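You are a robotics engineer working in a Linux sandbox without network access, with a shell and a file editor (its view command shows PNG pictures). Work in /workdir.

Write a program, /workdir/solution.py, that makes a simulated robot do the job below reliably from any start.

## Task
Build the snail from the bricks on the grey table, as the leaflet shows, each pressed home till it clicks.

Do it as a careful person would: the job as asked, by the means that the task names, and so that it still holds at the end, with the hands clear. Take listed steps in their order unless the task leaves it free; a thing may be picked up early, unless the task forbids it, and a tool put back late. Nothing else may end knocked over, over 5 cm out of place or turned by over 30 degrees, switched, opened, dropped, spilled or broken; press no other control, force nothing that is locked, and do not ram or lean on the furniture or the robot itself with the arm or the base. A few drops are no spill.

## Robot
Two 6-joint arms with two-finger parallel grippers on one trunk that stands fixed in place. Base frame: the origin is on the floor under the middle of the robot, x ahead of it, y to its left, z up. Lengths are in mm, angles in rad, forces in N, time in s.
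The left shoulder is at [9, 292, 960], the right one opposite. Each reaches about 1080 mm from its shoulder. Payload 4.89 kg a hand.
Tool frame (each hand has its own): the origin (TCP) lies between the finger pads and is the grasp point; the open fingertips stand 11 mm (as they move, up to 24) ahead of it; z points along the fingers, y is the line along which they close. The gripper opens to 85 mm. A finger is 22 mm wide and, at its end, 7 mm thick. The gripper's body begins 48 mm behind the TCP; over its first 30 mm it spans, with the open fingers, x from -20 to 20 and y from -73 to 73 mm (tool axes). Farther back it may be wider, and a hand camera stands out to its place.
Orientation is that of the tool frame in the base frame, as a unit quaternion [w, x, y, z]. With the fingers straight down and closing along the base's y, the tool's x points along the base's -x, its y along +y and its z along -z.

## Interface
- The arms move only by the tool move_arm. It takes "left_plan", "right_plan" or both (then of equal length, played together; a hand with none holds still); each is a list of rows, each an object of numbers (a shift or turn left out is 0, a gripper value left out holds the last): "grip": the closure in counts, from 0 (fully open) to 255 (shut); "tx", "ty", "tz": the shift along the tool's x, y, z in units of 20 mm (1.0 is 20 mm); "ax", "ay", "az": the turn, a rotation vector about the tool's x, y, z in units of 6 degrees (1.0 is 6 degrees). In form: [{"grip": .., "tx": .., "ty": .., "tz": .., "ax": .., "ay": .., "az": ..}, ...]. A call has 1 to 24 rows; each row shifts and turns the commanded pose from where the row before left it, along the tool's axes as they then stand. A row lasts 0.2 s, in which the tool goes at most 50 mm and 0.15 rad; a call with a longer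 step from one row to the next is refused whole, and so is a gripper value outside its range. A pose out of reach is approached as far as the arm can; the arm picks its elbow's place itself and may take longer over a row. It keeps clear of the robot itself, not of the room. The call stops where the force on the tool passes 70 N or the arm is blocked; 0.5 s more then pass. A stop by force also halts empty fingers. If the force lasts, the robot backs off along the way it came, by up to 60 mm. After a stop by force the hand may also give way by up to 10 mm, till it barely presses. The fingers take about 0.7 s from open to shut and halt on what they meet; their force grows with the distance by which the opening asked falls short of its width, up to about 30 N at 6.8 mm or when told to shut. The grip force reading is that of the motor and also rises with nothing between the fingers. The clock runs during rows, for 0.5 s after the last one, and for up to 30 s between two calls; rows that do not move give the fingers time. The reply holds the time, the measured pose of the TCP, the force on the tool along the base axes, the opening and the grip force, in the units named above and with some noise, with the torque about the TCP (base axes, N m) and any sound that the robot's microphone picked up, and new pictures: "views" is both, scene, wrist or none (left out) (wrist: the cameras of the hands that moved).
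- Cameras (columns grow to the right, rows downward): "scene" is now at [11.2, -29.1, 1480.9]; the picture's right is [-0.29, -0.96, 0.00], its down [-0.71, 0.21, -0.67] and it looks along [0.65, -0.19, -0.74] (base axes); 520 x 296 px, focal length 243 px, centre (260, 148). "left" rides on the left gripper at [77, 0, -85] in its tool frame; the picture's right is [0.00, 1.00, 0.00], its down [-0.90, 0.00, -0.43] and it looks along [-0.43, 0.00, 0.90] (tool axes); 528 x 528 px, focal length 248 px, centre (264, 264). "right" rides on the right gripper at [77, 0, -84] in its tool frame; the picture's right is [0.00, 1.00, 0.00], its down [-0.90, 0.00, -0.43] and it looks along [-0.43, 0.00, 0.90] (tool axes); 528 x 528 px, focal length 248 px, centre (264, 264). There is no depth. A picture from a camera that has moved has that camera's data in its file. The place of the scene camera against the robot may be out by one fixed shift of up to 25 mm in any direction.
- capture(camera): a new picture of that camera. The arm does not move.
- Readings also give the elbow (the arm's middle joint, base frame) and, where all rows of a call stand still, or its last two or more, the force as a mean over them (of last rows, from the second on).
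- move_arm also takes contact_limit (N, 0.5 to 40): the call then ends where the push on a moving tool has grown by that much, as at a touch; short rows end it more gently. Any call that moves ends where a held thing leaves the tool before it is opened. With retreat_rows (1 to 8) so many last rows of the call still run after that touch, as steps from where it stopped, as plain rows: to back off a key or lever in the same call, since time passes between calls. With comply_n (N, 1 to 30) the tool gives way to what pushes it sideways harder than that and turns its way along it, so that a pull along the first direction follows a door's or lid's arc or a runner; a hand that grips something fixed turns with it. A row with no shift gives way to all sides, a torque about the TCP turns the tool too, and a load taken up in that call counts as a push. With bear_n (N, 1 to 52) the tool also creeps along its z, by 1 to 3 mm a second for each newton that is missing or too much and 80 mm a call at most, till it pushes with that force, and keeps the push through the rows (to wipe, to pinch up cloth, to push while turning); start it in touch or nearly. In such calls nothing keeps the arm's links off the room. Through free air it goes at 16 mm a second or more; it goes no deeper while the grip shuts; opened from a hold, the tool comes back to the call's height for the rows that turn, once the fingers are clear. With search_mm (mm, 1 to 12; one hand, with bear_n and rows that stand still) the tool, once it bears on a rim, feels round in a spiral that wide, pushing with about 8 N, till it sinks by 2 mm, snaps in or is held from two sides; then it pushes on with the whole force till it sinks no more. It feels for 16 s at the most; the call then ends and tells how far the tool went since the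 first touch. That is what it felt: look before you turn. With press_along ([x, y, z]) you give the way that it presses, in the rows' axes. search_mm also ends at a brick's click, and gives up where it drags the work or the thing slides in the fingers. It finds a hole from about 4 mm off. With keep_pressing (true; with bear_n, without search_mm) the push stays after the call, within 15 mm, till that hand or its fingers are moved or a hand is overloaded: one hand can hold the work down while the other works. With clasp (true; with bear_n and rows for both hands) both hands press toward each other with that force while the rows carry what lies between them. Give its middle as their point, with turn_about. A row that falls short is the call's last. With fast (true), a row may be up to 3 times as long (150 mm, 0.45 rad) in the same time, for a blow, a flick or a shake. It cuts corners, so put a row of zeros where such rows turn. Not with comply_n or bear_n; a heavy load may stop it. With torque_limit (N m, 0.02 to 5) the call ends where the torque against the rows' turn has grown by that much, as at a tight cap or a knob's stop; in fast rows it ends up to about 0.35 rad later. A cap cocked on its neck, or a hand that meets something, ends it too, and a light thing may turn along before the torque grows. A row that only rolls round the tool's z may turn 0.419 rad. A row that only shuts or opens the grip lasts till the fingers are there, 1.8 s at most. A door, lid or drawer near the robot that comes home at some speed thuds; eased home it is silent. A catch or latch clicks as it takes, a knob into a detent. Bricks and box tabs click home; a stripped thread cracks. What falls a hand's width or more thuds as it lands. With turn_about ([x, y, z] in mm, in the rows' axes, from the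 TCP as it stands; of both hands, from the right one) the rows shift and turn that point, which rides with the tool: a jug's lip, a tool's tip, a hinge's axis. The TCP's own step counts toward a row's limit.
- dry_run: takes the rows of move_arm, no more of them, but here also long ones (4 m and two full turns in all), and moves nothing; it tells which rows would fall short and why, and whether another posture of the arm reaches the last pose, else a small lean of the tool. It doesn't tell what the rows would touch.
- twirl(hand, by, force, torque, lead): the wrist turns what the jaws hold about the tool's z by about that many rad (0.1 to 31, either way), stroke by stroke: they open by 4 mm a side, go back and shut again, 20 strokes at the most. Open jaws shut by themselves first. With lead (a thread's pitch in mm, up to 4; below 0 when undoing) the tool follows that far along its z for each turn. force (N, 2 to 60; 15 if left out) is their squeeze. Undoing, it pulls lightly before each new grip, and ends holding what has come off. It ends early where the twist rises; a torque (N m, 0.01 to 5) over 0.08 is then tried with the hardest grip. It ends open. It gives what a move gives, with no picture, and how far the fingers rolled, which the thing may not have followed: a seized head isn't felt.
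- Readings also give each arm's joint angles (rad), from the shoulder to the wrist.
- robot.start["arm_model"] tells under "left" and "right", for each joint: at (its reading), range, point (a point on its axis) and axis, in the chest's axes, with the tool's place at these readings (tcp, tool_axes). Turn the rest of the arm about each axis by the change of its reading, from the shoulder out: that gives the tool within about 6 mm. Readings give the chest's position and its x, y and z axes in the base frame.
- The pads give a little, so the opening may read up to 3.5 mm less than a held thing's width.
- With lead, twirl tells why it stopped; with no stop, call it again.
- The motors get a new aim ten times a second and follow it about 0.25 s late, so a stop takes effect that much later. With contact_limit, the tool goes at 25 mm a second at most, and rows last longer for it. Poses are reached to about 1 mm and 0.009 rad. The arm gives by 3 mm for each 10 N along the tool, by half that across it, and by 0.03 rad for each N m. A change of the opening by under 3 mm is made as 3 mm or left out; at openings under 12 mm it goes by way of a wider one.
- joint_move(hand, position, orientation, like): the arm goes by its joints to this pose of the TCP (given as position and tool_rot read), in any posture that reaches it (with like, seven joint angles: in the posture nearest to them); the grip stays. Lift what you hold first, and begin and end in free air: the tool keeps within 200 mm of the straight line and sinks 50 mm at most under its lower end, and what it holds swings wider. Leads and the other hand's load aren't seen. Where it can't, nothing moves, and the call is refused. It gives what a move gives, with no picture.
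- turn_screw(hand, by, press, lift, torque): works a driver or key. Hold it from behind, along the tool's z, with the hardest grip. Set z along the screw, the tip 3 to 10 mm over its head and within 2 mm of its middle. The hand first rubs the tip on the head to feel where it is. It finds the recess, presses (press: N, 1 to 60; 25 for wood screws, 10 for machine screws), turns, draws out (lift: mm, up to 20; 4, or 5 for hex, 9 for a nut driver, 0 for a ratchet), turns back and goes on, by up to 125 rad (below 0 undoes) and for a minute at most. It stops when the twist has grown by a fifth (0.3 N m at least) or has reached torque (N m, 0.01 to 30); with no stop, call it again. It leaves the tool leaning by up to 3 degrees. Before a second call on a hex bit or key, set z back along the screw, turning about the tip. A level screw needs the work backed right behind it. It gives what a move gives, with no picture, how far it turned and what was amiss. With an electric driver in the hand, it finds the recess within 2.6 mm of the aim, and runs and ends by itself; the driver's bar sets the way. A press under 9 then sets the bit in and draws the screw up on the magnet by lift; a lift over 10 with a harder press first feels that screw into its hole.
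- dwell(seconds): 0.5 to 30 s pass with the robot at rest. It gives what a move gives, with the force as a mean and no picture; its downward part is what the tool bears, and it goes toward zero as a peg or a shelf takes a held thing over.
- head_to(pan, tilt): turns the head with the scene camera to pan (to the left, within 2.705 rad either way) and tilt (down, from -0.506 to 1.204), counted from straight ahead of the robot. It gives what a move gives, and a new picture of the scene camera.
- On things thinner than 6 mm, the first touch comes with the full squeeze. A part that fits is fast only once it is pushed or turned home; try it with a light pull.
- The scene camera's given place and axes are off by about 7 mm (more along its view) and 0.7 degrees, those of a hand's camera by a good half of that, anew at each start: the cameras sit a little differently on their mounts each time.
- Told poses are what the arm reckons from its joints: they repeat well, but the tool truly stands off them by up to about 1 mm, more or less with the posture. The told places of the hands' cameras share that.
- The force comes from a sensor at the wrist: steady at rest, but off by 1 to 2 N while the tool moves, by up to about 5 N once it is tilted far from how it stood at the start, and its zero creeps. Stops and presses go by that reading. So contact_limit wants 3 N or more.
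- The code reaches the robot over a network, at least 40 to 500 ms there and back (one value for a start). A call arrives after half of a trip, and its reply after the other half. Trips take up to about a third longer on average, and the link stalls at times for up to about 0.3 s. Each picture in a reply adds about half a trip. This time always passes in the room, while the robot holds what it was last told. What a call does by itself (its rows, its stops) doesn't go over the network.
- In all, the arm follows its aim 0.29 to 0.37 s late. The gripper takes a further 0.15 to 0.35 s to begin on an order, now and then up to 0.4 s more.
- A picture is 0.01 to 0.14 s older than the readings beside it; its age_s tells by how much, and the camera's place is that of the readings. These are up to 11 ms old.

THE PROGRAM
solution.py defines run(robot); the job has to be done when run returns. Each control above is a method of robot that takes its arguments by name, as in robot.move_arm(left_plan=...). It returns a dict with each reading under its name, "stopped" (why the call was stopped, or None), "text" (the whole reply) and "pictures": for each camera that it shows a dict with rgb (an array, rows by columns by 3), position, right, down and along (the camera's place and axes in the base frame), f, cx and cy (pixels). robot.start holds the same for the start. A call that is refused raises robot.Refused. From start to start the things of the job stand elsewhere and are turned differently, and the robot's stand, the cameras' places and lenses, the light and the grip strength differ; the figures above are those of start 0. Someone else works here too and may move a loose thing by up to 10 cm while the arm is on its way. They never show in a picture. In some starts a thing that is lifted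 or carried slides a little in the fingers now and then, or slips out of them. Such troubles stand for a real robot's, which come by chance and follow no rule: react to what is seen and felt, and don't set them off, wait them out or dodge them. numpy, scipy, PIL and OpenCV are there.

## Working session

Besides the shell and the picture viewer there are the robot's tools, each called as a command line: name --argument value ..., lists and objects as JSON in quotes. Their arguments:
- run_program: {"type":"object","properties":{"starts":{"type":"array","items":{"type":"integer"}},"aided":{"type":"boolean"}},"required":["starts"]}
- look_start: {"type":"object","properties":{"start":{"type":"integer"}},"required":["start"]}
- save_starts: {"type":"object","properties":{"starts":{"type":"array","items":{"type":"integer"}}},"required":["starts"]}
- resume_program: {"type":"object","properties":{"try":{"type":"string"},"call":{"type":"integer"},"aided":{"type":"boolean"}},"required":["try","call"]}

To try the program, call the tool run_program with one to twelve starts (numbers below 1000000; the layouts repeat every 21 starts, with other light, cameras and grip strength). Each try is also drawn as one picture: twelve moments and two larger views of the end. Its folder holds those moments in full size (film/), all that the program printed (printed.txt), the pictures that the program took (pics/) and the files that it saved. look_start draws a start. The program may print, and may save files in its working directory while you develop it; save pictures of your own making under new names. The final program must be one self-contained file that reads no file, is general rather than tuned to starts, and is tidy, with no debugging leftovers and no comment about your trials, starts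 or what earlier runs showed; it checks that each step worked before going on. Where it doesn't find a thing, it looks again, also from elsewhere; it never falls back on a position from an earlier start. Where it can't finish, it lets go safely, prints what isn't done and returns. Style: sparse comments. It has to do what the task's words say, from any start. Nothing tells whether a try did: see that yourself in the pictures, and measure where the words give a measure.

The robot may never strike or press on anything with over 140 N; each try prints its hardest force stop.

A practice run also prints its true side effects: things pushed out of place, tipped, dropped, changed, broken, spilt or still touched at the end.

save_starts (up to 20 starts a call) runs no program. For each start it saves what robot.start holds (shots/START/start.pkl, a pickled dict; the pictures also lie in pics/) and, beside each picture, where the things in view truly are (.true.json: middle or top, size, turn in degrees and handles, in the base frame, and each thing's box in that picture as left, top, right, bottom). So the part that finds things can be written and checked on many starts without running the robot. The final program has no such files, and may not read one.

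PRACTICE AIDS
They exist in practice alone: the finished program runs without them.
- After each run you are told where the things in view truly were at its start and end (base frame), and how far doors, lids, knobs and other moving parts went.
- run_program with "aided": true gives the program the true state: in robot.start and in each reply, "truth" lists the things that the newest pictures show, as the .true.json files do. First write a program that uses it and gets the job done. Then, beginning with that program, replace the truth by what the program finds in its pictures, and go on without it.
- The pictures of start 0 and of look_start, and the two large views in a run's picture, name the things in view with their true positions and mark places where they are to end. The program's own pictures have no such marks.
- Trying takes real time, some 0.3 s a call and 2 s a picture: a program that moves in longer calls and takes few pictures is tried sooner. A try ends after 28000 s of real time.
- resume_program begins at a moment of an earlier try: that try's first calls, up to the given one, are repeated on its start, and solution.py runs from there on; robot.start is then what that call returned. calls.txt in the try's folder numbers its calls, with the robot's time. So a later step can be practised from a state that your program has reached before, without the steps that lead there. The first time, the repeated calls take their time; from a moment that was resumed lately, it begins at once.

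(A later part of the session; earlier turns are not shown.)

run_program --starts '[20,41,46,47,49,50,51,52,53,54,55,78]'

```text
start 20: the program ran to its end; ended at 454 s after 213 calls; force stops 0; side effects: none; picture: runs/026_start20/film.png
truly, at the start (base frame, mm): green base plate middle [736.0, -324.0, 745.0], turned -91.0 degrees; yellow two-by-two sloped brick middle [708.0, -127.0, 752.0], turned 130.0 degrees; yellow two-by-four brick middle [1106.0, -601.0, 752.0], turned 21.0 degrees; yellow two-by-three brick middle [583.0, -271.0, 752.0], turned 138.0 degrees; blue two-by-four brick middle [960.0, -510.0, 752.0], turned 150.0 degrees; yellow two-by-two brick middle [645.0, -206.0, 752.0], turned 173.0 degrees; red two-by-two brick middle [963.0, -420.0, 752.0], turned -64.0 degrees; pink two-by-two brick middle [456.0, -106.0, 752.0], turned 61.0 degrees; yellow two-by-three brick middle [573.0, -176.0, 752.0], turned -88.0 degrees; blue two-by-two sloped brick middle [592.0, -60.0, 752.0], turned 9.0 degrees; blue two-by-two sloped brick middle [459.0, -20.0, 752.0], turned 67.0 degrees; white round brick middle [746.0, -161.0, 752.0], turned 138.0 degrees; snail leaflet middle [895.0, -150.0, 887.0], turned -46.0 degrees
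truly, at the end (base frame, mm): green base plate middle [742.0, -327.0, 745.0], turned -91.0 degrees; yellow two-by-two sloped brick middle [740.0, -391.0, 758.0], turned -91.0 degrees; yellow two-by-four brick middle [741.0, -343.0, 758.0], turned 89.0 degrees; yellow two-by-three brick middle [743.0, -287.0, 758.0], turned 89.0 degrees; blue two-by-four brick middle [741.0, -343.0, 777.0], turned 89.0 degrees; yellow two-by-two brick middle [743.0, -279.0, 777.0], turned 178.0 degrees; pink two-by-two brick middle [742.0, -327.0, 796.0], turned -1.0 degrees; yellow two-by-three brick middle [743.0, -271.0, 797.0], turned -92.0 degrees; blue two-by-two sloped brick middle [741.0, -359.0, 816.0], turned -92.0 degrees; blue two-by-two sloped brick middle [742.0, -327.0, 816.0], turned 88.0 degrees; white round brick middle [743.0, -279.0, 816.0], turned 178.0 degrees; snail leaflet middle [895.0, -150.0, 887.0], turned -46.0 degrees
again: the blue slope left the fingers
the snail is built

start 41: the program ran to its end; ended at 467 s after 191 calls; force stops 0; side effects: none; picture: runs/026_start41/film.png
truly, at the start (base frame, mm): green base plate middle [736.0, -324.0, 745.0], turned -91.0 degrees; yellow two-by-two sloped brick middle [708.0, -127.0, 752.0], turned 130.0 degrees; yellow two-by-four brick middle [1106.0, -601.0, 752.0], turned 21.0 degrees; yellow two-by-three brick middle [583.0, -271.0, 752.0], turned 138.0 degrees; blue two-by-four brick middle [960.0, -510.0, 752.0], turned 150.0 degrees; yellow two-by-two brick middle [645.0, -206.0, 752.0], turned 173.0 degrees; red two-by-two brick middle [963.0, -420.0, 752.0], turned -64.0 degrees; pink two-by-two brick middle [456.0, -106.0, 752.0], turned 61.0 degrees; yellow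 two-by-three brick middle [573.0, -176.0, 752.0], turned -88.0 degrees; blue two-by-two sloped brick middle [592.0, -60.0, 752.0], turned 9.0 degrees; blue two-by-two sloped brick middle [459.0, -20.0, 752.0], turned 67.0 degrees; white round brick middle [746.0, -161.0, 752.0], turned 138.0 degrees; snail leaflet middle [895.0, -150.0, 887.0], turned -46.0 degrees
truly, at the end (base frame, mm): green base plate middle [802.0, -375.0, 745.0], turned -91.0 degrees; yellow two-by-two sloped brick middle [800.0, -439.0, 758.0], turned -91.0 degrees; yellow two-by-four brick middle [802.0, -391.0, 758.0], turned 89.0 degrees; yellow two-by-three brick middle [803.0, -335.0, 758.0], turned 89.0 degrees; blue two-by-four brick middle [802.0, -391.0, 777.0], turned 89.0 degrees; yellow two-by-two brick middle [803.0, -327.0, 777.0], turned 179.0 degrees; red two-by-two brick middle [801.0, -407.0, 797.0], turned 179.0 degrees; pink two-by-two brick middle [802.0, -375.0, 796.0], turned -1.0 degrees; yellow two-by-three brick middle [803.0, -319.0, 796.0], turned -91.0 degrees; blue two-by-two sloped brick middle [801.0, -407.0, 816.0], turned -91.0 degrees; blue two-by-two sloped brick middle [802.0, -375.0, 816.0], turned 89.0 degrees; white round brick middle [803.0, -327.0, 816.0], turned 179.0 degrees; snail leaflet middle [895.0, -150.0, 887.0], turned -46.0 degrees
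the snail is built

start 46: the program ran to its end; ended at 363 s after 178 calls; force stops 0; side effects: none; picture: runs/026_start46/film.png
truly, at the start (base frame, mm): green base plate middle [824.0, -325.0, 745.0], turned 142.0 degrees; yellow two-by-two sloped brick middle [580.0, -254.0, 752.0], turned 135.0 degrees; yellow two-by-four brick middle [703.0, -366.0, 752.0], turned -112.0 degrees; yellow two-by-three brick middle [647.0, -222.0, 752.0], turned 7.0 degrees; blue two-by-four brick middle [834.0, -512.0, 752.0], turned 41.0 degrees; yellow two-by-two brick middle [748.0, -433.0, 752.0], turned -87.0 degrees; red two-by-two brick middle [816.0, -447.0, 752.0], turned 130.0 degrees; pink two-by-two brick middle [423.0, -23.0, 752.0], turned -3.0 degrees; yellow two-by-three brick middle [614.0, -82.0, 752.0], turned -124.0 degrees; blue two-by-two sloped brick middle [474.0, -62.0, 752.0], turned -96.0 degrees; blue two-by-two sloped brick middle [773.0, -181.0, 752.0], turned -87.0 degrees; white round brick middle [518.0, -147.0, 752.0], turned -24.0 degrees
truly, at the end (base frame, mm): green base plate middle [824.0, -326.0, 745.0], turned 142.0 degrees; yellow two-by-two sloped brick middle [774.0, -287.0, 758.0], turned 143.0 degrees; yellow two-by-four brick middle [812.0, -316.0, 758.0], turned -38.0 degrees; yellow two-by-three brick middle [856.0, -351.0, 758.0], turned -38.0 degrees; blue two-by-four brick middle [812.0, -316.0, 777.0], turned 142.0 degrees; yellow two-by-two brick middle [862.0, -355.0, 777.0], turned -38.0 degrees; red two-by-two brick middle [799.0, -307.0, 796.0], turned 143.0 degrees; pink two-by-two brick middle [824.0, -326.0, 796.0], turned -38.0 degrees; yellow two-by-three brick middle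 [869.0, -360.0, 796.0], turned 142.0 degrees; blue two-by-two sloped brick middle [824.0, -326.0, 816.0], turned -37.0 degrees; blue two-by-two sloped brick middle [799.0, -307.0, 816.0], turned 143.0 degrees; white round brick middle [862.0, -355.0, 816.0], turned -38.0 degrees; snail leaflet middle [948.0, -201.0, 887.0], turned -46.0 degrees
the snail is built

start 47: the program ran to its end; ended at 361 s after 173 calls; force stops 0; side effects: none; picture: runs/026_start47/film.png
truly, at the start (base frame, mm): green base plate middle [818.0, -407.0, 745.0], turned -124.0 degrees; yellow two-by-two sloped brick middle [570.0, -145.0, 752.0], turned 4.0 degrees; yellow two-by-four brick middle [964.0, -465.0, 752.0], turned -155.0 degrees; yellow two-by-three brick middle [660.0, -264.0, 752.0], turned -38.0 degrees; blue two-by-four brick middle [954.0, -604.0, 752.0], turned -21.0 degrees; yellow two-by-two brick middle [775.0, -297.0, 752.0], turned -10.0 degrees; red two-by-two brick middle [842.0, -523.0, 752.0], turned -26.0 degrees; pink two-by-two brick middle [725.0, -345.0, 752.0], turned -19.0 degrees; yellow two-by-three brick middle [526.0, -208.0, 752.0], turned 59.0 degrees; blue two-by-two sloped brick middle [640.0, -125.0, 752.0], turned 117.0 degrees; blue two-by-two sloped brick middle [651.0, -329.0, 752.0], turned -145.0 degrees; white round brick middle [706.0, -199.0, 752.0], turned 160.0 degrees
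truly, at the end (base frame, mm): green base plate middle [817.0, -411.0, 745.0], turned -125.0 degrees; yellow two-by-two sloped brick middle [780.0, -463.0, 758.0], turned -126.0 degrees; yellow two-by-four brick middle [808.0, -424.0, 758.0], turned -125.0 degrees; yellow two-by-three brick middle [841.0, -378.0, 758.0], turned 55.0 degrees; blue two-by-four brick middle [808.0, -424.0, 777.0], turned 55.0 degrees; yellow two-by-two brick middle [845.0, -371.0, 777.0], turned -35.0 degrees; pink two-by-two brick middle [817.0, -411.0, 796.0], turned -35.0 degrees; yellow two-by-three brick middle [850.0, -365.0, 796.0], turned 55.0 degrees; blue two-by-two sloped brick middle [817.0, -411.0, 816.0], turned 55.0 degrees; blue two-by-two sloped brick middle [799.0, -437.0, 816.0], turned -125.0 degrees; white round brick middle [845.0, -371.0, 816.0], turned 144.0 degrees; snail leaflet middle [955.0, -212.0, 887.0], turned -43.0 degrees
the snail is built

start 49: the program ran to its end; ended at 445 s after 217 calls; force stops 0; side effects: none; picture: runs/026_start49/film.png
truly, at the start (base frame, mm): green base plate middle [801.0, -322.0, 745.0], turned 83.0 degrees; yellow two-by-two sloped brick middle [556.0, -122.0, 752.0], turned 49.0 degrees; yellow two-by-four brick middle [880.0, -449.0, 752.0], turned 165.0 degrees; yellow two-by-three brick middle [732.0, -118.0, 752.0], turned 132.0 degrees; blue two-by-four brick middle [1008.0, -454.0, 752.0], turned 119.0 degrees; yellow two-by-two brick middle [725.0, -439.0, 752.0], turned 131.0 degrees; red two-by-two brick middle [953.0, -580.0, 752.0], turned 76.0 degrees; pink two-by-two brick middle [598.0, -220.0, 752.0], turned 72.0 degrees; yellow two-by-three brick middle [669.0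, -184.0, 752.0], turned -157.0 degrees; blue two-by-two sloped brick middle [528.0, -66.0, 752.0], turned 11.0 degrees; blue two-by-two sloped brick middle [412.0, -87.0, 752.0], turned -29.0 degrees; white round brick middle [645.0, -112.0, 752.0], turned 151.0 degrees
truly, at the end (base frame, mm): green base plate middle [801.0, -321.0, 745.0], turned 82.0 degrees; yellow two-by-two sloped brick middle [792.0, -385.0, 758.0], turned -98.0 degrees; yellow two-by-four brick middle [799.0, -337.0, 758.0], turned 82.0 degrees; yellow two-by-three brick middle [809.0, -266.0, 796.0], turned 82.0 degrees; blue two-by-four brick middle [799.0, -337.0, 777.0], turned 82.0 degrees; yellow two-by-two brick middle [808.0, -274.0, 777.0], turned 172.0 degrees; red two-by-two brick middle [797.0, -353.0, 796.0], turned 82.0 degrees; pink two-by-two brick middle [801.0, -321.0, 796.0], turned 82.0 degrees; yellow two-by-three brick middle [807.0, -282.0, 758.0], turned -98.0 degrees; blue two-by-two sloped brick middle [797.0, -353.0, 816.0], turned -98.0 degrees; blue two-by-two sloped brick middle [801.0, -321.0, 816.0], turned 82.0 degrees; white round brick middle [808.0, -274.0, 816.0], turned 172.0 degrees; snail leaflet middle [931.0, -176.0, 887.0], turned -45.0 degrees
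the snail is built

start 50: the program ran to its end; ended at 385 s after 188 calls; force stops 0; side effects: none; picture: runs/026_start50/film.png
truly, at the start (base frame, mm): green base plate middle [871.0, -378.0, 745.0], turned -49.0 degrees; yellow two-by-two sloped brick middle [637.0, -213.0, 752.0], turned 75.0 degrees; yellow two-by-four brick middle [1048.0, -579.0, 752.0], turned -105.0 degrees; yellow two-by-three brick middle [738.0, -299.0, 752.0], turned 154.0 degrees; blue two-by-four brick middle [886.0, -555.0, 752.0], turned 127.0 degrees; yellow two-by-two brick middle [825.0, -475.0, 752.0], turned -173.0 degrees; red two-by-two brick middle [954.0, -533.0, 752.0], turned -13.0 degrees; pink two-by-two brick middle [790.0, -195.0, 752.0], turned 14.0 degrees; yellow two-by-three brick middle [542.0, -111.0, 752.0], turned 105.0 degrees; blue two-by-two sloped brick middle [652.0, -127.0, 752.0], turned 9.0 degrees; blue two-by-two sloped brick middle [577.0, 35.0, 752.0], turned -154.0 degrees; white round brick middle [704.0, -242.0, 752.0], turned -119.0 degrees
truly, at the end (base frame, mm): green base plate middle [872.0, -380.0, 745.0], turned -48.0 degrees; yellow two-by-two sloped brick middle [829.0, -333.0, 758.0], turned 132.0 degrees; yellow two-by-three brick middle [898.0, -410.0, 758.0], turned 132.0 degrees; blue two-by-four brick middle [861.0, -368.0, 777.0], turned 132.0 degrees; yellow two-by-two brick middle [903.0, -416.0, 777.0], turned -138.0 degrees; red two-by-two brick middle [850.0, -357.0, 796.0], turned 132.0 degrees; yellow two-by-three brick middle [909.0, -422.0, 796.0], turned 132.0 degrees; blue two-by-two sloped brick middle [850.0, -357.0, 816.0], turned 132.0 degrees; blue two-by-two sloped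 brick middle [871.0, -380.0, 816.0], turned -48.0 degrees; white round brick middle [903.0, -416.0, 816.0], turned -138.0 degrees; snail leaflet middle [975.0, -227.0, 887.0], turned -45.0 degrees
the snail is built

start 51: the program ran to its end; ended at 406 s after 185 calls; force stops 0; side effects: none; picture: runs/026_start51/film.png
truly, at the start (base frame, mm): green base plate middle [752.0, -320.0, 745.0], turned 41.0 degrees; yellow two-by-two sloped brick middle [554.0, -237.0, 752.0], turned 50.0 degrees; yellow two-by-four brick middle [956.0, -492.0, 752.0], turned 121.0 degrees; yellow two-by-three brick middle [618.0, -164.0, 752.0], turned -25.0 degrees; blue two-by-four brick middle [1086.0, -547.0, 752.0], turned 48.0 degrees; yellow two-by-two brick middle [532.0, -26.0, 752.0], turned -36.0 degrees; red two-by-two brick middle [871.0, -376.0, 752.0], turned 109.0 degrees; pink two-by-two brick middle [497.0, -70.0, 752.0], turned -103.0 degrees; yellow two-by-three brick middle [525.0, -144.0, 752.0], turned -56.0 degrees; blue two-by-two sloped brick middle [392.0, -38.0, 752.0], turned -149.0 degrees; blue two-by-two sloped brick middle [741.0, -185.0, 752.0], turned 108.0 degrees; white round brick middle [674.0, -203.0, 752.0], turned -121.0 degrees
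truly, at the end (base frame, mm): green base plate middle [754.0, -321.0, 745.0], turned 41.0 degrees; yellow two-by-two sloped brick middle [705.0, -362.0, 758.0], turned -139.0 degrees; yellow two-by-four brick middle [742.0, -331.0, 758.0], turned 41.0 degrees; yellow two-by-three brick middle [784.0, -295.0, 758.0], turned 41.0 degrees; blue two-by-four brick middle [742.0, -331.0, 777.0], turned 41.0 degrees; yellow two-by-two brick middle [790.0, -289.0, 777.0], turned -49.0 degrees; red two-by-two brick middle [730.0, -341.0, 796.0], turned -49.0 degrees; pink two-by-two brick middle [754.0, -321.0, 796.0], turned -139.0 degrees; yellow two-by-three brick middle [796.0, -284.0, 796.0], turned 40.0 degrees; blue two-by-two sloped brick middle [754.0, -321.0, 816.0], turned 40.0 degrees; blue two-by-two sloped brick middle [729.0, -341.0, 816.0], turned -139.0 degrees; white round brick middle [790.0, -289.0, 816.0], turned -50.0 degrees; snail leaflet middle [956.0, -215.0, 887.0], turned -47.0 degrees
the snail is built

start 52: the program ran to its end; ended at 485 s after 208 calls; force stops 0; side effects: none; picture: runs/026_start52/film.png
truly, at the start (base frame, mm): green base plate middle [737.0, -306.0, 745.0], turned 133.0 degrees; yellow two-by-two sloped brick middle [863.0, -268.0, 752.0], turned -105.0 degrees; yellow two-by-four brick middle [1059.0, -601.0, 752.0], turned 122.0 degrees; yellow two-by-three brick middle [665.0, -183.0, 752.0], turned 47.0 degrees; blue two-by-four brick middle [848.0, -403.0, 752.0], turned -156.0 degrees; yellow two-by-two brick middle [539.0, 19.0, 752.0], turned -13.0 degrees; red two-by-two brick middle [962.0, -646.0, 752.0], turned -172.0 degrees; pink two-by-two brick middle [707.0, -37.0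, 752.0], turned 177.0 degrees; yellow two-by-three brick middle [569.0, -200.0, 752.0], turned -106.0 degrees; blue two-by-two sloped brick middle [498.0, -171.0, 752.0], turned 115.0 degrees; blue two-by-two sloped brick middle [715.0, -131.0, 752.0], turned -112.0 degrees; white round brick middle [404.0, -41.0, 752.0], turned 150.0 degrees
truly, at the end (base frame, mm): green base plate middle [735.0, -305.0, 745.0], turned 133.0 degrees; yellow two-by-two sloped brick middle [691.0, -258.0, 758.0], turned 133.0 degrees; yellow two-by-three brick middle [762.0, -335.0, 758.0], turned -47.0 degrees; blue two-by-four brick middle [724.0, -293.0, 777.0], turned 133.0 degrees; yellow two-by-two brick middle [767.0, -341.0, 777.0], turned -47.0 degrees; red two-by-two brick middle [713.0, -282.0, 796.0], turned -137.0 degrees; pink two-by-two brick middle [735.0, -305.0, 797.0], turned -137.0 degrees; yellow two-by-three brick middle [773.0, -346.0, 796.0], turned 133.0 degrees; blue two-by-two sloped brick middle [734.0, -305.0, 816.0], turned -47.0 degrees; blue two-by-two sloped brick middle [713.0, -282.0, 816.0], turned 133.0 degrees; white round brick middle [767.0, -341.0, 816.0], turned -47.0 degrees; snail leaflet middle [939.0, -192.0, 887.0], turned -45.0 degrees
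the snail is built

start 53: the program ran to its end; ended at 381 s after 177 calls; force stops 1, the hardest at 70 N; side effects: none; picture: runs/026_start53/film.png
truly, at the start (base frame, mm): green base plate middle [820.0, -290.0, 745.0], turned -39.0 degrees; yellow two-by-two sloped brick middle [568.0, -214.0, 752.0], turned 142.0 degrees; yellow two-by-four brick middle [894.0, -488.0, 752.0], turned 53.0 degrees; yellow two-by-three brick middle [461.0, -55.0, 752.0], turned 144.0 degrees; blue two-by-four brick middle [977.0, -420.0, 752.0], turned 76.0 degrees; yellow two-by-two brick middle [721.0, -376.0, 752.0], turned -63.0 degrees; red two-by-two brick middle [838.0, -449.0, 752.0], turned -176.0 degrees; pink two-by-two brick middle [620.0, -319.0, 752.0], turned -128.0 degrees; yellow two-by-three brick middle [488.0, -153.0, 752.0], turned -177.0 degrees; blue two-by-two sloped brick middle [375.0, -82.0, 752.0], turned 131.0 degrees; blue two-by-two sloped brick middle [639.0, 33.0, 752.0], turned -122.0 degrees; white round brick middle [667.0, -260.0, 752.0], turned 28.0 degrees
truly, at the end (base frame, mm): green base plate middle [821.0, -292.0, 745.0], turned -38.0 degrees; yellow two-by-two sloped brick middle [771.0, -252.0, 758.0], turned 142.0 degrees; yellow two-by-three brick middle [865.0, -326.0, 796.0], turned -38.0 degrees; yellow two-by-two brick middle [859.0, -321.0, 777.0], turned -38.0 degrees; pink two-by-two brick middle [821.0, -292.0, 796.0], turned -128.0 degrees; yellow two-by-three brick middle [853.0, -316.0, 758.0], turned 142.0 degrees; blue two-by-two sloped brick middle [821.0, -292.0, 816.0], turned -38.0 degrees; blue two-by-two sloped brick middle [796.0, -272.0, 816.0], turned 142.0 degrees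; white round brick middle [859.0, -322.0, 816.0], turned -38.0 degrees; snail leaflet middle [923.0, -186.0, 887.0], turned -42.0 degrees
the snail is built

start 54: the program ran to its end; ended at 461 s after 207 calls; force stops 0; side effects: none; picture: runs/026_start54/film.png
truly, at the start (base frame, mm): green base plate middle [950.0, -475.0, 745.0], turned 58.0 degrees; yellow two-by-two sloped brick middle [656.0, -188.0, 752.0], turned -95.0 degrees; yellow two-by-four brick middle [828.0, -444.0, 752.0], turned 52.0 degrees; yellow two-by-three brick middle [721.0, -360.0, 752.0], turned -148.0 degrees; blue two-by-four brick middle [1096.0, -562.0, 752.0], turned -3.0 degrees; yellow two-by-two brick middle [825.0, -353.0, 752.0], turned 21.0 degrees; red two-by-two brick middle [988.0, -670.0, 752.0], turned 31.0 degrees; pink two-by-two brick middle [693.0, -274.0, 752.0], turned 71.0 degrees; yellow two-by-three brick middle [624.0, -328.0, 752.0], turned -65.0 degrees; blue two-by-two sloped brick middle [498.0, -72.0, 752.0], turned -177.0 degrees; white round brick middle [541.0, 36.0, 752.0], turned 17.0 degrees; snail leaflet middle [920.0, -170.0, 887.0], turned -47.0 degrees
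truly, at the end (base frame, mm): green base plate middle [923.0, -476.0, 745.0], turned 58.0 degrees; yellow two-by-two sloped brick middle [889.0, -530.0, 758.0], turned -122.0 degrees; yellow two-by-four brick middle [915.0, -490.0, 758.0], turned 58.0 degrees; yellow two-by-three brick middle [945.0, -443.0, 758.0], turned -122.0 degrees; yellow two-by-two brick middle [949.0, -436.0, 777.0], turned 148.0 degrees; pink two-by-two brick middle [923.0, -476.0, 797.0], turned 58.0 degrees; yellow two-by-three brick middle [954.0, -429.0, 796.0], turned -122.0 degrees; blue two-by-two sloped brick middle [923.0, -476.0, 816.0], turned 58.0 degrees; blue two-by-two sloped brick middle [906.0, -503.0, 816.0], turned -122.0 degrees; white round brick middle [949.0, -436.0, 816.0], turned 58.0 degrees; snail leaflet middle [920.0, -170.0, 887.0], turned -47.0 degrees
the snail is built

start 55: the program ran to its end; ended at 482 s after 225 calls; force stops 0; side effects: none; picture: runs/026_start55/film.png
truly, at the start (base frame, mm): green base plate middle [753.0, -388.0, 745.0], turned 131.0 degrees; yellow two-by-two sloped brick middle [801.0, -237.0, 752.0], turned 5.0 degrees; yellow two-by-four brick middle [937.0, -385.0, 752.0], turned 28.0 degrees; yellow two-by-three brick middle [682.0, -199.0, 752.0], turned -53.0 degrees; blue two-by-four brick middle [1067.0, -549.0, 752.0], turned 154.0 degrees; yellow two-by-two brick middle [597.0, -219.0, 752.0], turned -149.0 degrees; red two-by-two brick middle [942.0, -463.0, 752.0], turned 57.0 degrees; pink two-by-two brick middle [594.0, -129.0, 752.0], turned -122.0 degrees; yellow two-by-three brick middle [592.0, -300.0, 752.0], turned -63.0 degrees; blue two-by-two sloped brick middle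 [748.0, -148.0, 752.0], turned 73.0 degrees; blue two-by-two sloped brick middle [848.0, -287.0, 752.0], turned 28.0 degrees; white round brick middle [525.0, -76.0, 752.0], turned 140.0 degrees
truly, at the end (base frame, mm): green base plate middle [758.0, -388.0, 745.0], turned 132.0 degrees; yellow two-by-two sloped brick middle [715.0, -341.0, 758.0], turned 132.0 degrees; yellow two-by-four brick middle [747.0, -376.0, 758.0], turned -48.0 degrees; yellow two-by-three brick middle [796.0, -429.0, 796.0], turned 132.0 degrees; blue two-by-four brick middle [747.0, -376.0, 777.0], turned 132.0 degrees; yellow two-by-two brick middle [790.0, -423.0, 777.0], turned 42.0 degrees; red two-by-two brick middle [736.0, -364.0, 796.0], turned -138.0 degrees; pink two-by-two brick middle [758.0, -388.0, 796.0], turned -138.0 degrees; yellow two-by-three brick middle [785.0, -417.0, 758.0], turned 132.0 degrees; blue two-by-two sloped brick middle [758.0, -388.0, 816.0], turned -48.0 degrees; blue two-by-two sloped brick middle [736.0, -364.0, 816.0], turned 132.0 degrees; white round brick middle [790.0, -423.0, 816.0], turned 132.0 degrees; snail leaflet middle [939.0, -192.0, 887.0], turned -45.0 degrees
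again: the yellow 2x2 is not where it was
the snail is built

start 78: the program ran to its end; ended at 439 s after 213 calls; force stops 0; side effects: none; picture: runs/026_start78/film.png
truly, at the start (base frame, mm): green base plate middle [806.0, 225.0, 745.0], turned -87.0 degrees; yellow two-by-two sloped brick middle [770.0, 380.0, 752.0], turned -122.0 degrees; yellow two-by-four brick middle [632.0, 196.0, 752.0], turned -162.0 degrees; yellow two-by-three brick middle [859.0, 422.0, 752.0], turned -83.0 degrees; blue two-by-four brick middle [532.0, 67.0, 752.0], turned -73.0 degrees; yellow two-by-two brick middle [1126.0, 420.0, 752.0], turned 144.0 degrees; red two-by-two brick middle [574.0, 125.0, 752.0], turned 61.0 degrees; pink two-by-two brick middle [934.0, 358.0, 752.0], turned -178.0 degrees; yellow two-by-three brick middle [1011.0, 488.0, 752.0], turned 135.0 degrees; blue two-by-two sloped brick middle [887.0, 497.0, 752.0], turned 13.0 degrees; blue two-by-two sloped brick middle [947.0, 458.0, 752.0], turned 7.0 degrees; white round brick middle [696.0, 306.0, 752.0], turned 48.0 degrees
truly, at the end (base frame, mm): green base plate middle [806.0, 225.0, 745.0], turned -86.0 degrees; yellow two-by-two sloped brick middle [802.0, 289.0, 758.0], turned 94.0 degrees; yellow two-by-four brick middle [805.0, 241.0, 758.0], turned -86.0 degrees; yellow two-by-three brick middle [809.0, 185.0, 758.0], turned 94.0 degrees; blue two-by-four brick middle [805.0, 241.0, 777.0], turned -86.0 degrees; yellow two-by-two brick middle [809.0, 177.0, 777.0], turned 94.0 degrees; yellow two-by-three brick middle [810.0, 169.0, 797.0], turned 94.0 degrees; blue two-by-two sloped brick middle [806.0, 225.0, 816.0], turned -86.0 degrees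; blue two-by-two sloped brick middle [804.0, 257.0, 816.0], turned 94.0 degrees; white round brick middle [809.0, 177.0, 816.0], turned 3.0 degrees; snail leaflet middle [939.0, 121.0, 887.0], turned -135.0 degrees
the snail is built
```

```bash
cd /workdir; ls runs | tail -20; cmp solution.py dev/final_v1.py && echo same; wc -l solution.py; ls runs/026_start41; cat runs/026_start41/printed.txt | tail -40
```

```text
025_start106
025_start107
025_start108
025_start109
025_start110
025_start111
025_start112
025_start113
026_start20
026_start41
026_start46
026_start47
026_start49
026_start50
026_start51
026_start52
026_start53
026_start54
026_start55
026_start78
same
1692 solution.py
calls.txt
film
film.png
pics
printed.txt
solution.py
the snail is built
```

View /workdir/runs/026_start41/film.png

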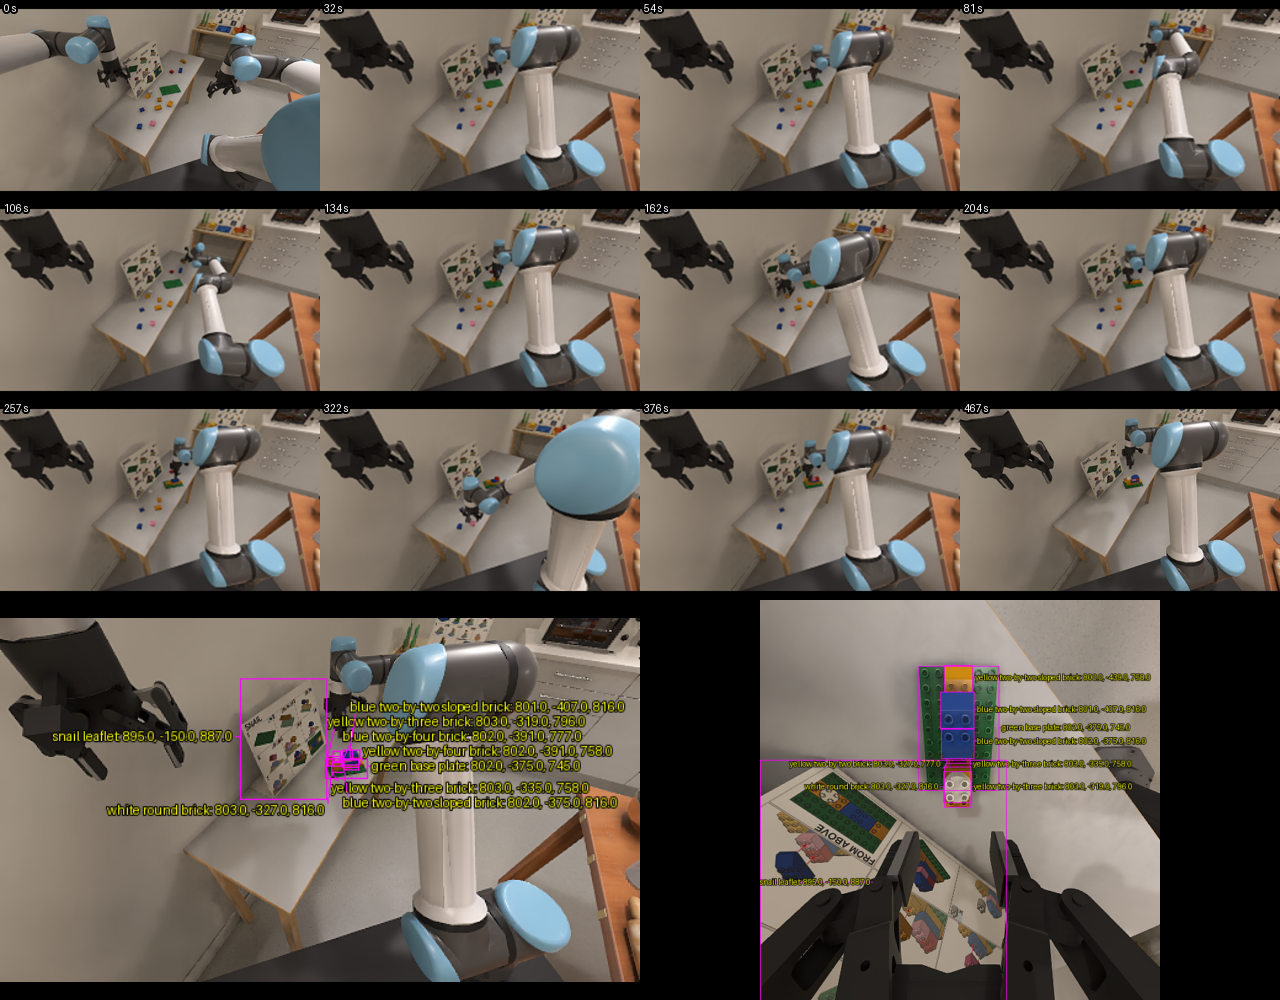

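```bash
cd /workdir; head -c 5000 runs/026_start41/calls.txt; echo; ls runs/026_start41/pics | head -40; ls runs/026_start41/film; grep -n "def " solution.py | head -150
```

```text
1 2.5 s move_arm
2 5.2 s move_arm
3 7.3 s move_arm
4 12.6 s move_arm
5 17.3 s move_arm
6 23.1 s move_arm
7 26.7 s move_arm
8 28.1 s move_arm
9 31.5 s move_arm
10 33.6 s move_arm
11 37.6 s move_arm
12 43.8 s move_arm
13 45.7 s move_arm
14 48.4 s move_arm
15 54.3 s move_arm
16 56.6 s move_arm
17 57.9 s move_arm
18 61.6 s move_arm
19 63.7 s move_arm
20 67.6 s move_arm
21 73.8 s move_arm
22 77.5 s move_arm
23 81.0 s move_arm
24 83.8 s move_arm
25 87.7 s move_arm
26 90.6 s move_arm
27 93.5 s move_arm
28 99.5 s move_arm
29 101.2 s move_arm
30 103.5 s move_arm
31 105.8 s move_arm
32 107.3 s move_arm
33 110.2 s move_arm
34 111.5 s move_arm
35 114.4 s move_arm
36 116.1 s move_arm
37 117.5 s move_arm
38 120.0 s move_arm
39 122.4 s move_arm
40 124.2 s move_arm
41 126.5 s move_arm
42 128.8 s move_arm
43 130.2 s move_arm
44 133.5 s move_arm
45 135.4 s move_arm
46 137.9 s move_arm
47 139.8 s move_arm
48 142.6 s move_arm
49 145.0 s move_arm
50 146.3 s move_arm
51 148.9 s move_arm
52 152.8 s move_arm
53 154.1 s move_arm
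54 156.3 s move_arm
55 158.1 s move_arm
56 160.8 s move_arm
57 162.4 s move_arm
58 164.7 s move_arm
59 167.3 s move_arm
60 168.7 s move_arm
61 174.0 s move_arm
62 175.9 s move_arm
63 178.3 s move_arm
64 180.5 s move_arm
65 183.6 s move_arm
66 185.7 s move_arm
67 187.5 s move_arm
68 190.2 s move_arm
69 191.8 s move_arm
70 194.1 s move_arm
71 195.9 s move_arm
72 197.5 s move_arm
73 200.2 s move_arm
74 201.8 s move_arm
75 204.4 s move_arm
76 206.0 s move_arm
77 208.9 s move_arm
78 211.0 s move_arm
79 212.3 s move_arm
80 214.6 s move_arm
81 218.5 s move_arm
82 219.8 s move_arm
83 222.1 s move_arm
84 223.8 s move_arm
85 226.6 s move_arm
86 228.4 s move_arm
87 230.7 s move_arm
88 233.1 s move_arm
89 234.7 s move_arm
90 237.6 s move_arm
91 239.3 s move_arm
92 241.8 s move_arm
93 243.5 s move_arm
94 246.4 s move_arm
95 248.5 s move_arm
96 249.8 s move_arm
97 251.7 s move_arm
98 255.6 s move_arm
99 256.9 s move_arm
100 259.0 s move_arm
101 260.7 s move_arm
102 263.4 s move_arm
103 265.0 s move_arm
104 267.2 s move_arm
105 269.1 s move_arm
106 270.5 s move_arm
107 272.8 s move_arm
108 274.6 s move_arm
109 277.1 s move_arm
110 278.7 s move_arm
111 280.0 s move_arm
112 281.2 s move_arm
113 282.5 s move_arm
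114 285.5 s move_arm
115 287.6 s move_arm
116 289.3 s move_arm
117 292.6 s move_arm
118 294.3 s move_arm
119 296.5 s move_arm
120 298.1 s move_arm
121 299.6 s move_arm
122 303.9 s move_arm
123 305.7 s move_arm
124 308.2 s move_arm
125 310.1 s move_arm
126 313.4 s move_arm
127 315.6 s move_arm
128 317.4 s move_arm
129 321.5 s move_arm
130 323.1 s move_arm
131 325.4 s move_arm
132 327.8 s move_arm
133 329.2 s move_arm
134 332.7 s move_arm
135 334.5 s move_arm
136 336.9 s move_arm
137 338.8 s move_arm
138 342.1 s move_arm
139 344.1 s move_arm
140 345.9 s move_arm
141 351.8 s move_arm
142 353.2 s move_arm
143 354.8 s move_arm
144 357.1 s move_arm
145 359.4 s move_arm
146 360.9 s move_arm
147 363.6 s move_arm
148 365.3 s move_arm
149 367.8 s move_arm
150 369.5 s move_arm
151 370.8 s move_arm
152 374.1 s move_arm
153 376.2 s move_arm
154 377.9 s move_arm
155 381.6 s move_arm
156 383.2 s move_arm
157 385.4 s move_arm
158 388.0 s move_arm
159 389.5 s move_arm
160 393.4 s move_arm
161 395.3 s move_arm
162 397.8 s move_arm
163 399.6 s move_arm
164 402.9 s move_arm
165 405.1 s move_arm
166 406.9 s move_arm
167 411.4 s move_arm
168 413.0 s move_arm
169 415.2 s move_arm
170 416.9 s move_arm
171 418.4 s move_arm
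172 422.2 s move_arm
173 424.0 s move_arm
174 426.5 s move_arm
175 428.4 s move_arm
176 431.7 s move_arm
177 433.7 s move_arm
178 435.5 s move_arm
179 441.0 s move_arm
180 442.7 s move_arm
181 444.9 s move_arm
182 447.3 s move_arm
183 448.7 s move_arm
184 451.8 s move_arm
185 453.7 s move_arm
186 456.1 s move_arm
187 458.0 s move_arm
188 461.3 s move_arm
189 463.4 s move_arm
190 465.2 s move_arm
191 466.7 s move_arm

000_left.json
000_left.png
000_right.json
000_right.png
000_scene.json
000_scene.png
002_right.json
002_right.png
004_right.json
004_right.png
005_right.json
005_right.png
012_right.json
012_right.png
014_right.json
014_right.png
015_right.json
015_right.png
017_right.json
017_right.png
019_right.json
019_right.png
025_right.json
025_right.png
027_right.json
027_right.png
028_right.json
028_right.png
030_right.json
030_right.png
032_right.json
032_right.png
033_right.json
033_right.png
035_right.json
035_right.png
036_right.json
036_right.png
038_right.json
038_right.png
00_0s.png
01_32s.png
02_54s.png
03_81s.png
04_106s.png
05_134s.png
06_162s.png
07_204s.png
08_257s.png
09_322s.png
10_376s.png
11_467s.png
37:def norm(v):
41:def unit(v):
45:def wrap(angle, period=2 * np.pi):
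49:def heading(angle):
53:def turn(vector):
57:def rotvec(matrix):
61:def frame(origin=(0, 0, 0), axes=None):
69:def flat(x, y, z, yaw):
73:def nudge(step):
77:def inv(T):
81:def apply(T, points):
85:def yaw_of(T):
89:def box(xs, ys, zs):
93:def planes_of(corners):
97:def outside(planes, points):
105:    def __init__(self, corners, studs, symmetry):
125:    def hides(self, eye, points):
140:def make_shapes():
141:    def grid(nx, ny, height):
144:    def block(nx, ny, height):
160:def fingertip(gap):
165:def finger_parts(gap):
181:def hand_points(gap):
194:def told_camera(picture):
202:    def __init__(self, picture, mount=np.eye(4), tool=None, gap=85.0):
223:    def remount(self, mount):
227:    def project(self, points):
231:    def rays(self, pixels):
235:    def on_level(self, pixels, z):
239:    def paint(self, image, points, value, corner=(0, 0)):
243:    def pixels_of(self, colour):
253:    def crispness(self, outline):
260:    def shows(self, points, blockers=()):
269:def sample(image, pixels, how=cv2.INTER_LINEAR):
275:def summit(before, top, after):
283:    def __init__(self, view, plane, half, step=0.25):
295:    def roundness(self, xy):
301:    def studs(self):
306:    def peaks(self, xy, reach):
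321:def find_studs(view, shape, T, blockers, reach):
332:def find_edges(view, shape, T, blockers, reach):
360:    def __init__(self, view, shape, T, blockers, parts, reach):
369:    def misses(self, T):
373:    def residuals(self, T):
377:    def hits(self, T):
387:    def __init__(self, views, shape, T, sigma, blockers=(), reaches=(3.0, 1.5, 1.0), axes=None, parts=()):
405:def overlap(view, shape, T, colour, mask):
424:def match_views(a, b, r=4):
442:def triangulate(a, b, pixels_a, pixels_b):
454:    def __init__(self, points, level):
474:    def pick(points):
485:    def mask(self, view):
499:def tool_pose(position, yaw, pitch=0.0, roll=0.0):
504:def raised(T, height):
511:    def __init__(self, robot, hand):
524:    def read(self, reply):
532:    def posture(self, T):
550:    def bearing(self, T):
554:    def between(self, A, B, step=45.0, angle=0.14):
564:    def call(self, rows, **options):
569:    def follow(self, poses, gap=None, look=False, **options):
590:    def go(self, T, step=45.0, **options):
593:    def grip(self, gap, look=False):
600:    def __init__(self, colour, kind, pose):
605:    def middle(self):
609:    def upright(self):
612:    def count_studs(self, studs):
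622:    def __init__(self):
627:    def structure(self):
630:    def missing(self):
637:    def over_plate(self, point, margin=8):
640:    def footprint(self, view):
645:    def guess_plate(self, view):
654:        def within(T, places):
669:    def fit_plate(self, view, blockers=(), height=0.4):
679:    def judge(self, view, mask, brick):
691:    def loose_studs(self, view, mask):
700:    def stud_guesses(self, view, studs):
715:    def accept(self, view, mask):
735:    def add(self, brick):
744:    def sharp(view, point):
748:    def update(self, view, held=()):
756:        def unhidden(height):
772:    def resting_place(self, view, pixel):
780:    def strays(self, view, colour, crisp=0.06):
804:    def guess_poses(self, views, colour, shape, place):
829:    def identify(self, views, colour, place):
846:        def studs_seen(T):
856:    def clearance(self, points, radius=0.0, skip=()):
872:    def inland(self, points):
882:    def __init__(self, robot, hand):
887:    def slack(self, poses, gap, skip=(), load=None):
902:    def route(self, goal, gap):
923:    def move(self, poses, **options):
931:    def lose(self):
936:    def shift(self, goal, step=45.0, **options):
939:    def travel(self, goal, gap=None, look=False):
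945:    def view(self):
955:    def see(self):
960:    def look_at(self, point, distance=215, yaw=None, side=0.0):
979:    def scout(self, target):
1009:    def spots(self, distance=170):
1017:    def first_plate(self, views):
1038:    def find_plate(self):
1047:    def fingers_on_plate(self, drag=(0, 0, 0), doubt=10):
1067:    def touch_plate(self):
1073:    def calibrate(self, touch):
1086:        def residuals(x):
1107:    def examine(self, colour, place):
1126:    def search(self, done, near=None, times=3):
1144:    def follow_up(self, leads, tried, done):
1157:def backed(T, distance):
1161:def upright_pitch(hold):
1166:def landing_pitches(hold, pitch):
1184:    def __init__(self, colour, kind, along, layer, spin, press):
1191:    def __str__(self):
1196:    def __init__(self, robot, hand):
1201:    def clicked(self):
1205:    def firm(self):
1208:    def prepare(self, target):
1222:    def seat_grips(self, step, plate):
1228:    def workable(self, plate):
1231:    def move_plate(self):
1258:    def room_to_grasp(self, brick, T, gap):
1263:    def plain_grasps(self, brick, step, grips):
1276:    def any_grasps(self, brick, choosy=False):
1306:    def take(self, brick, T, hold, width=32, opening=OPENING):
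1329:    def grasp(self, brick, hold, width):
1338:    def release(self, gap=OPENING, look=False):
1342:    def free_spots(self, brick, keep_off=()):
1357:    def landings(self, brick, hold, pitch, opening, spots, yaw):
1370:    def relocate(self, brick, *keep_off):
1396:    def set_down(self, T, opening):
1406:    def put_aside(self):
1415:    def fit_between_fingers(self, view, shape, T, sigma, reaches):
1420:    def check_hold(self, view):
1436:    def hover(self, step, height, aside=0.0):
1439:    def offset(self, step, pose):
1446:    def sight(self):
1455:    def align(self, step):
1469:    def centre(self, step):
1479:    def measure(self, step, pose, home=False):
1491:    def top_pose(self, step):
1498:    def press_top(self, step):
1513:    def bear_down(self, start, free, lead_in=()):
1519:    def press_held(self, step):
1539:    def seat(self, step):
1564:    def firm_up(self):
1575:    def count_in(self, step):
1588:    def advance(self):
```

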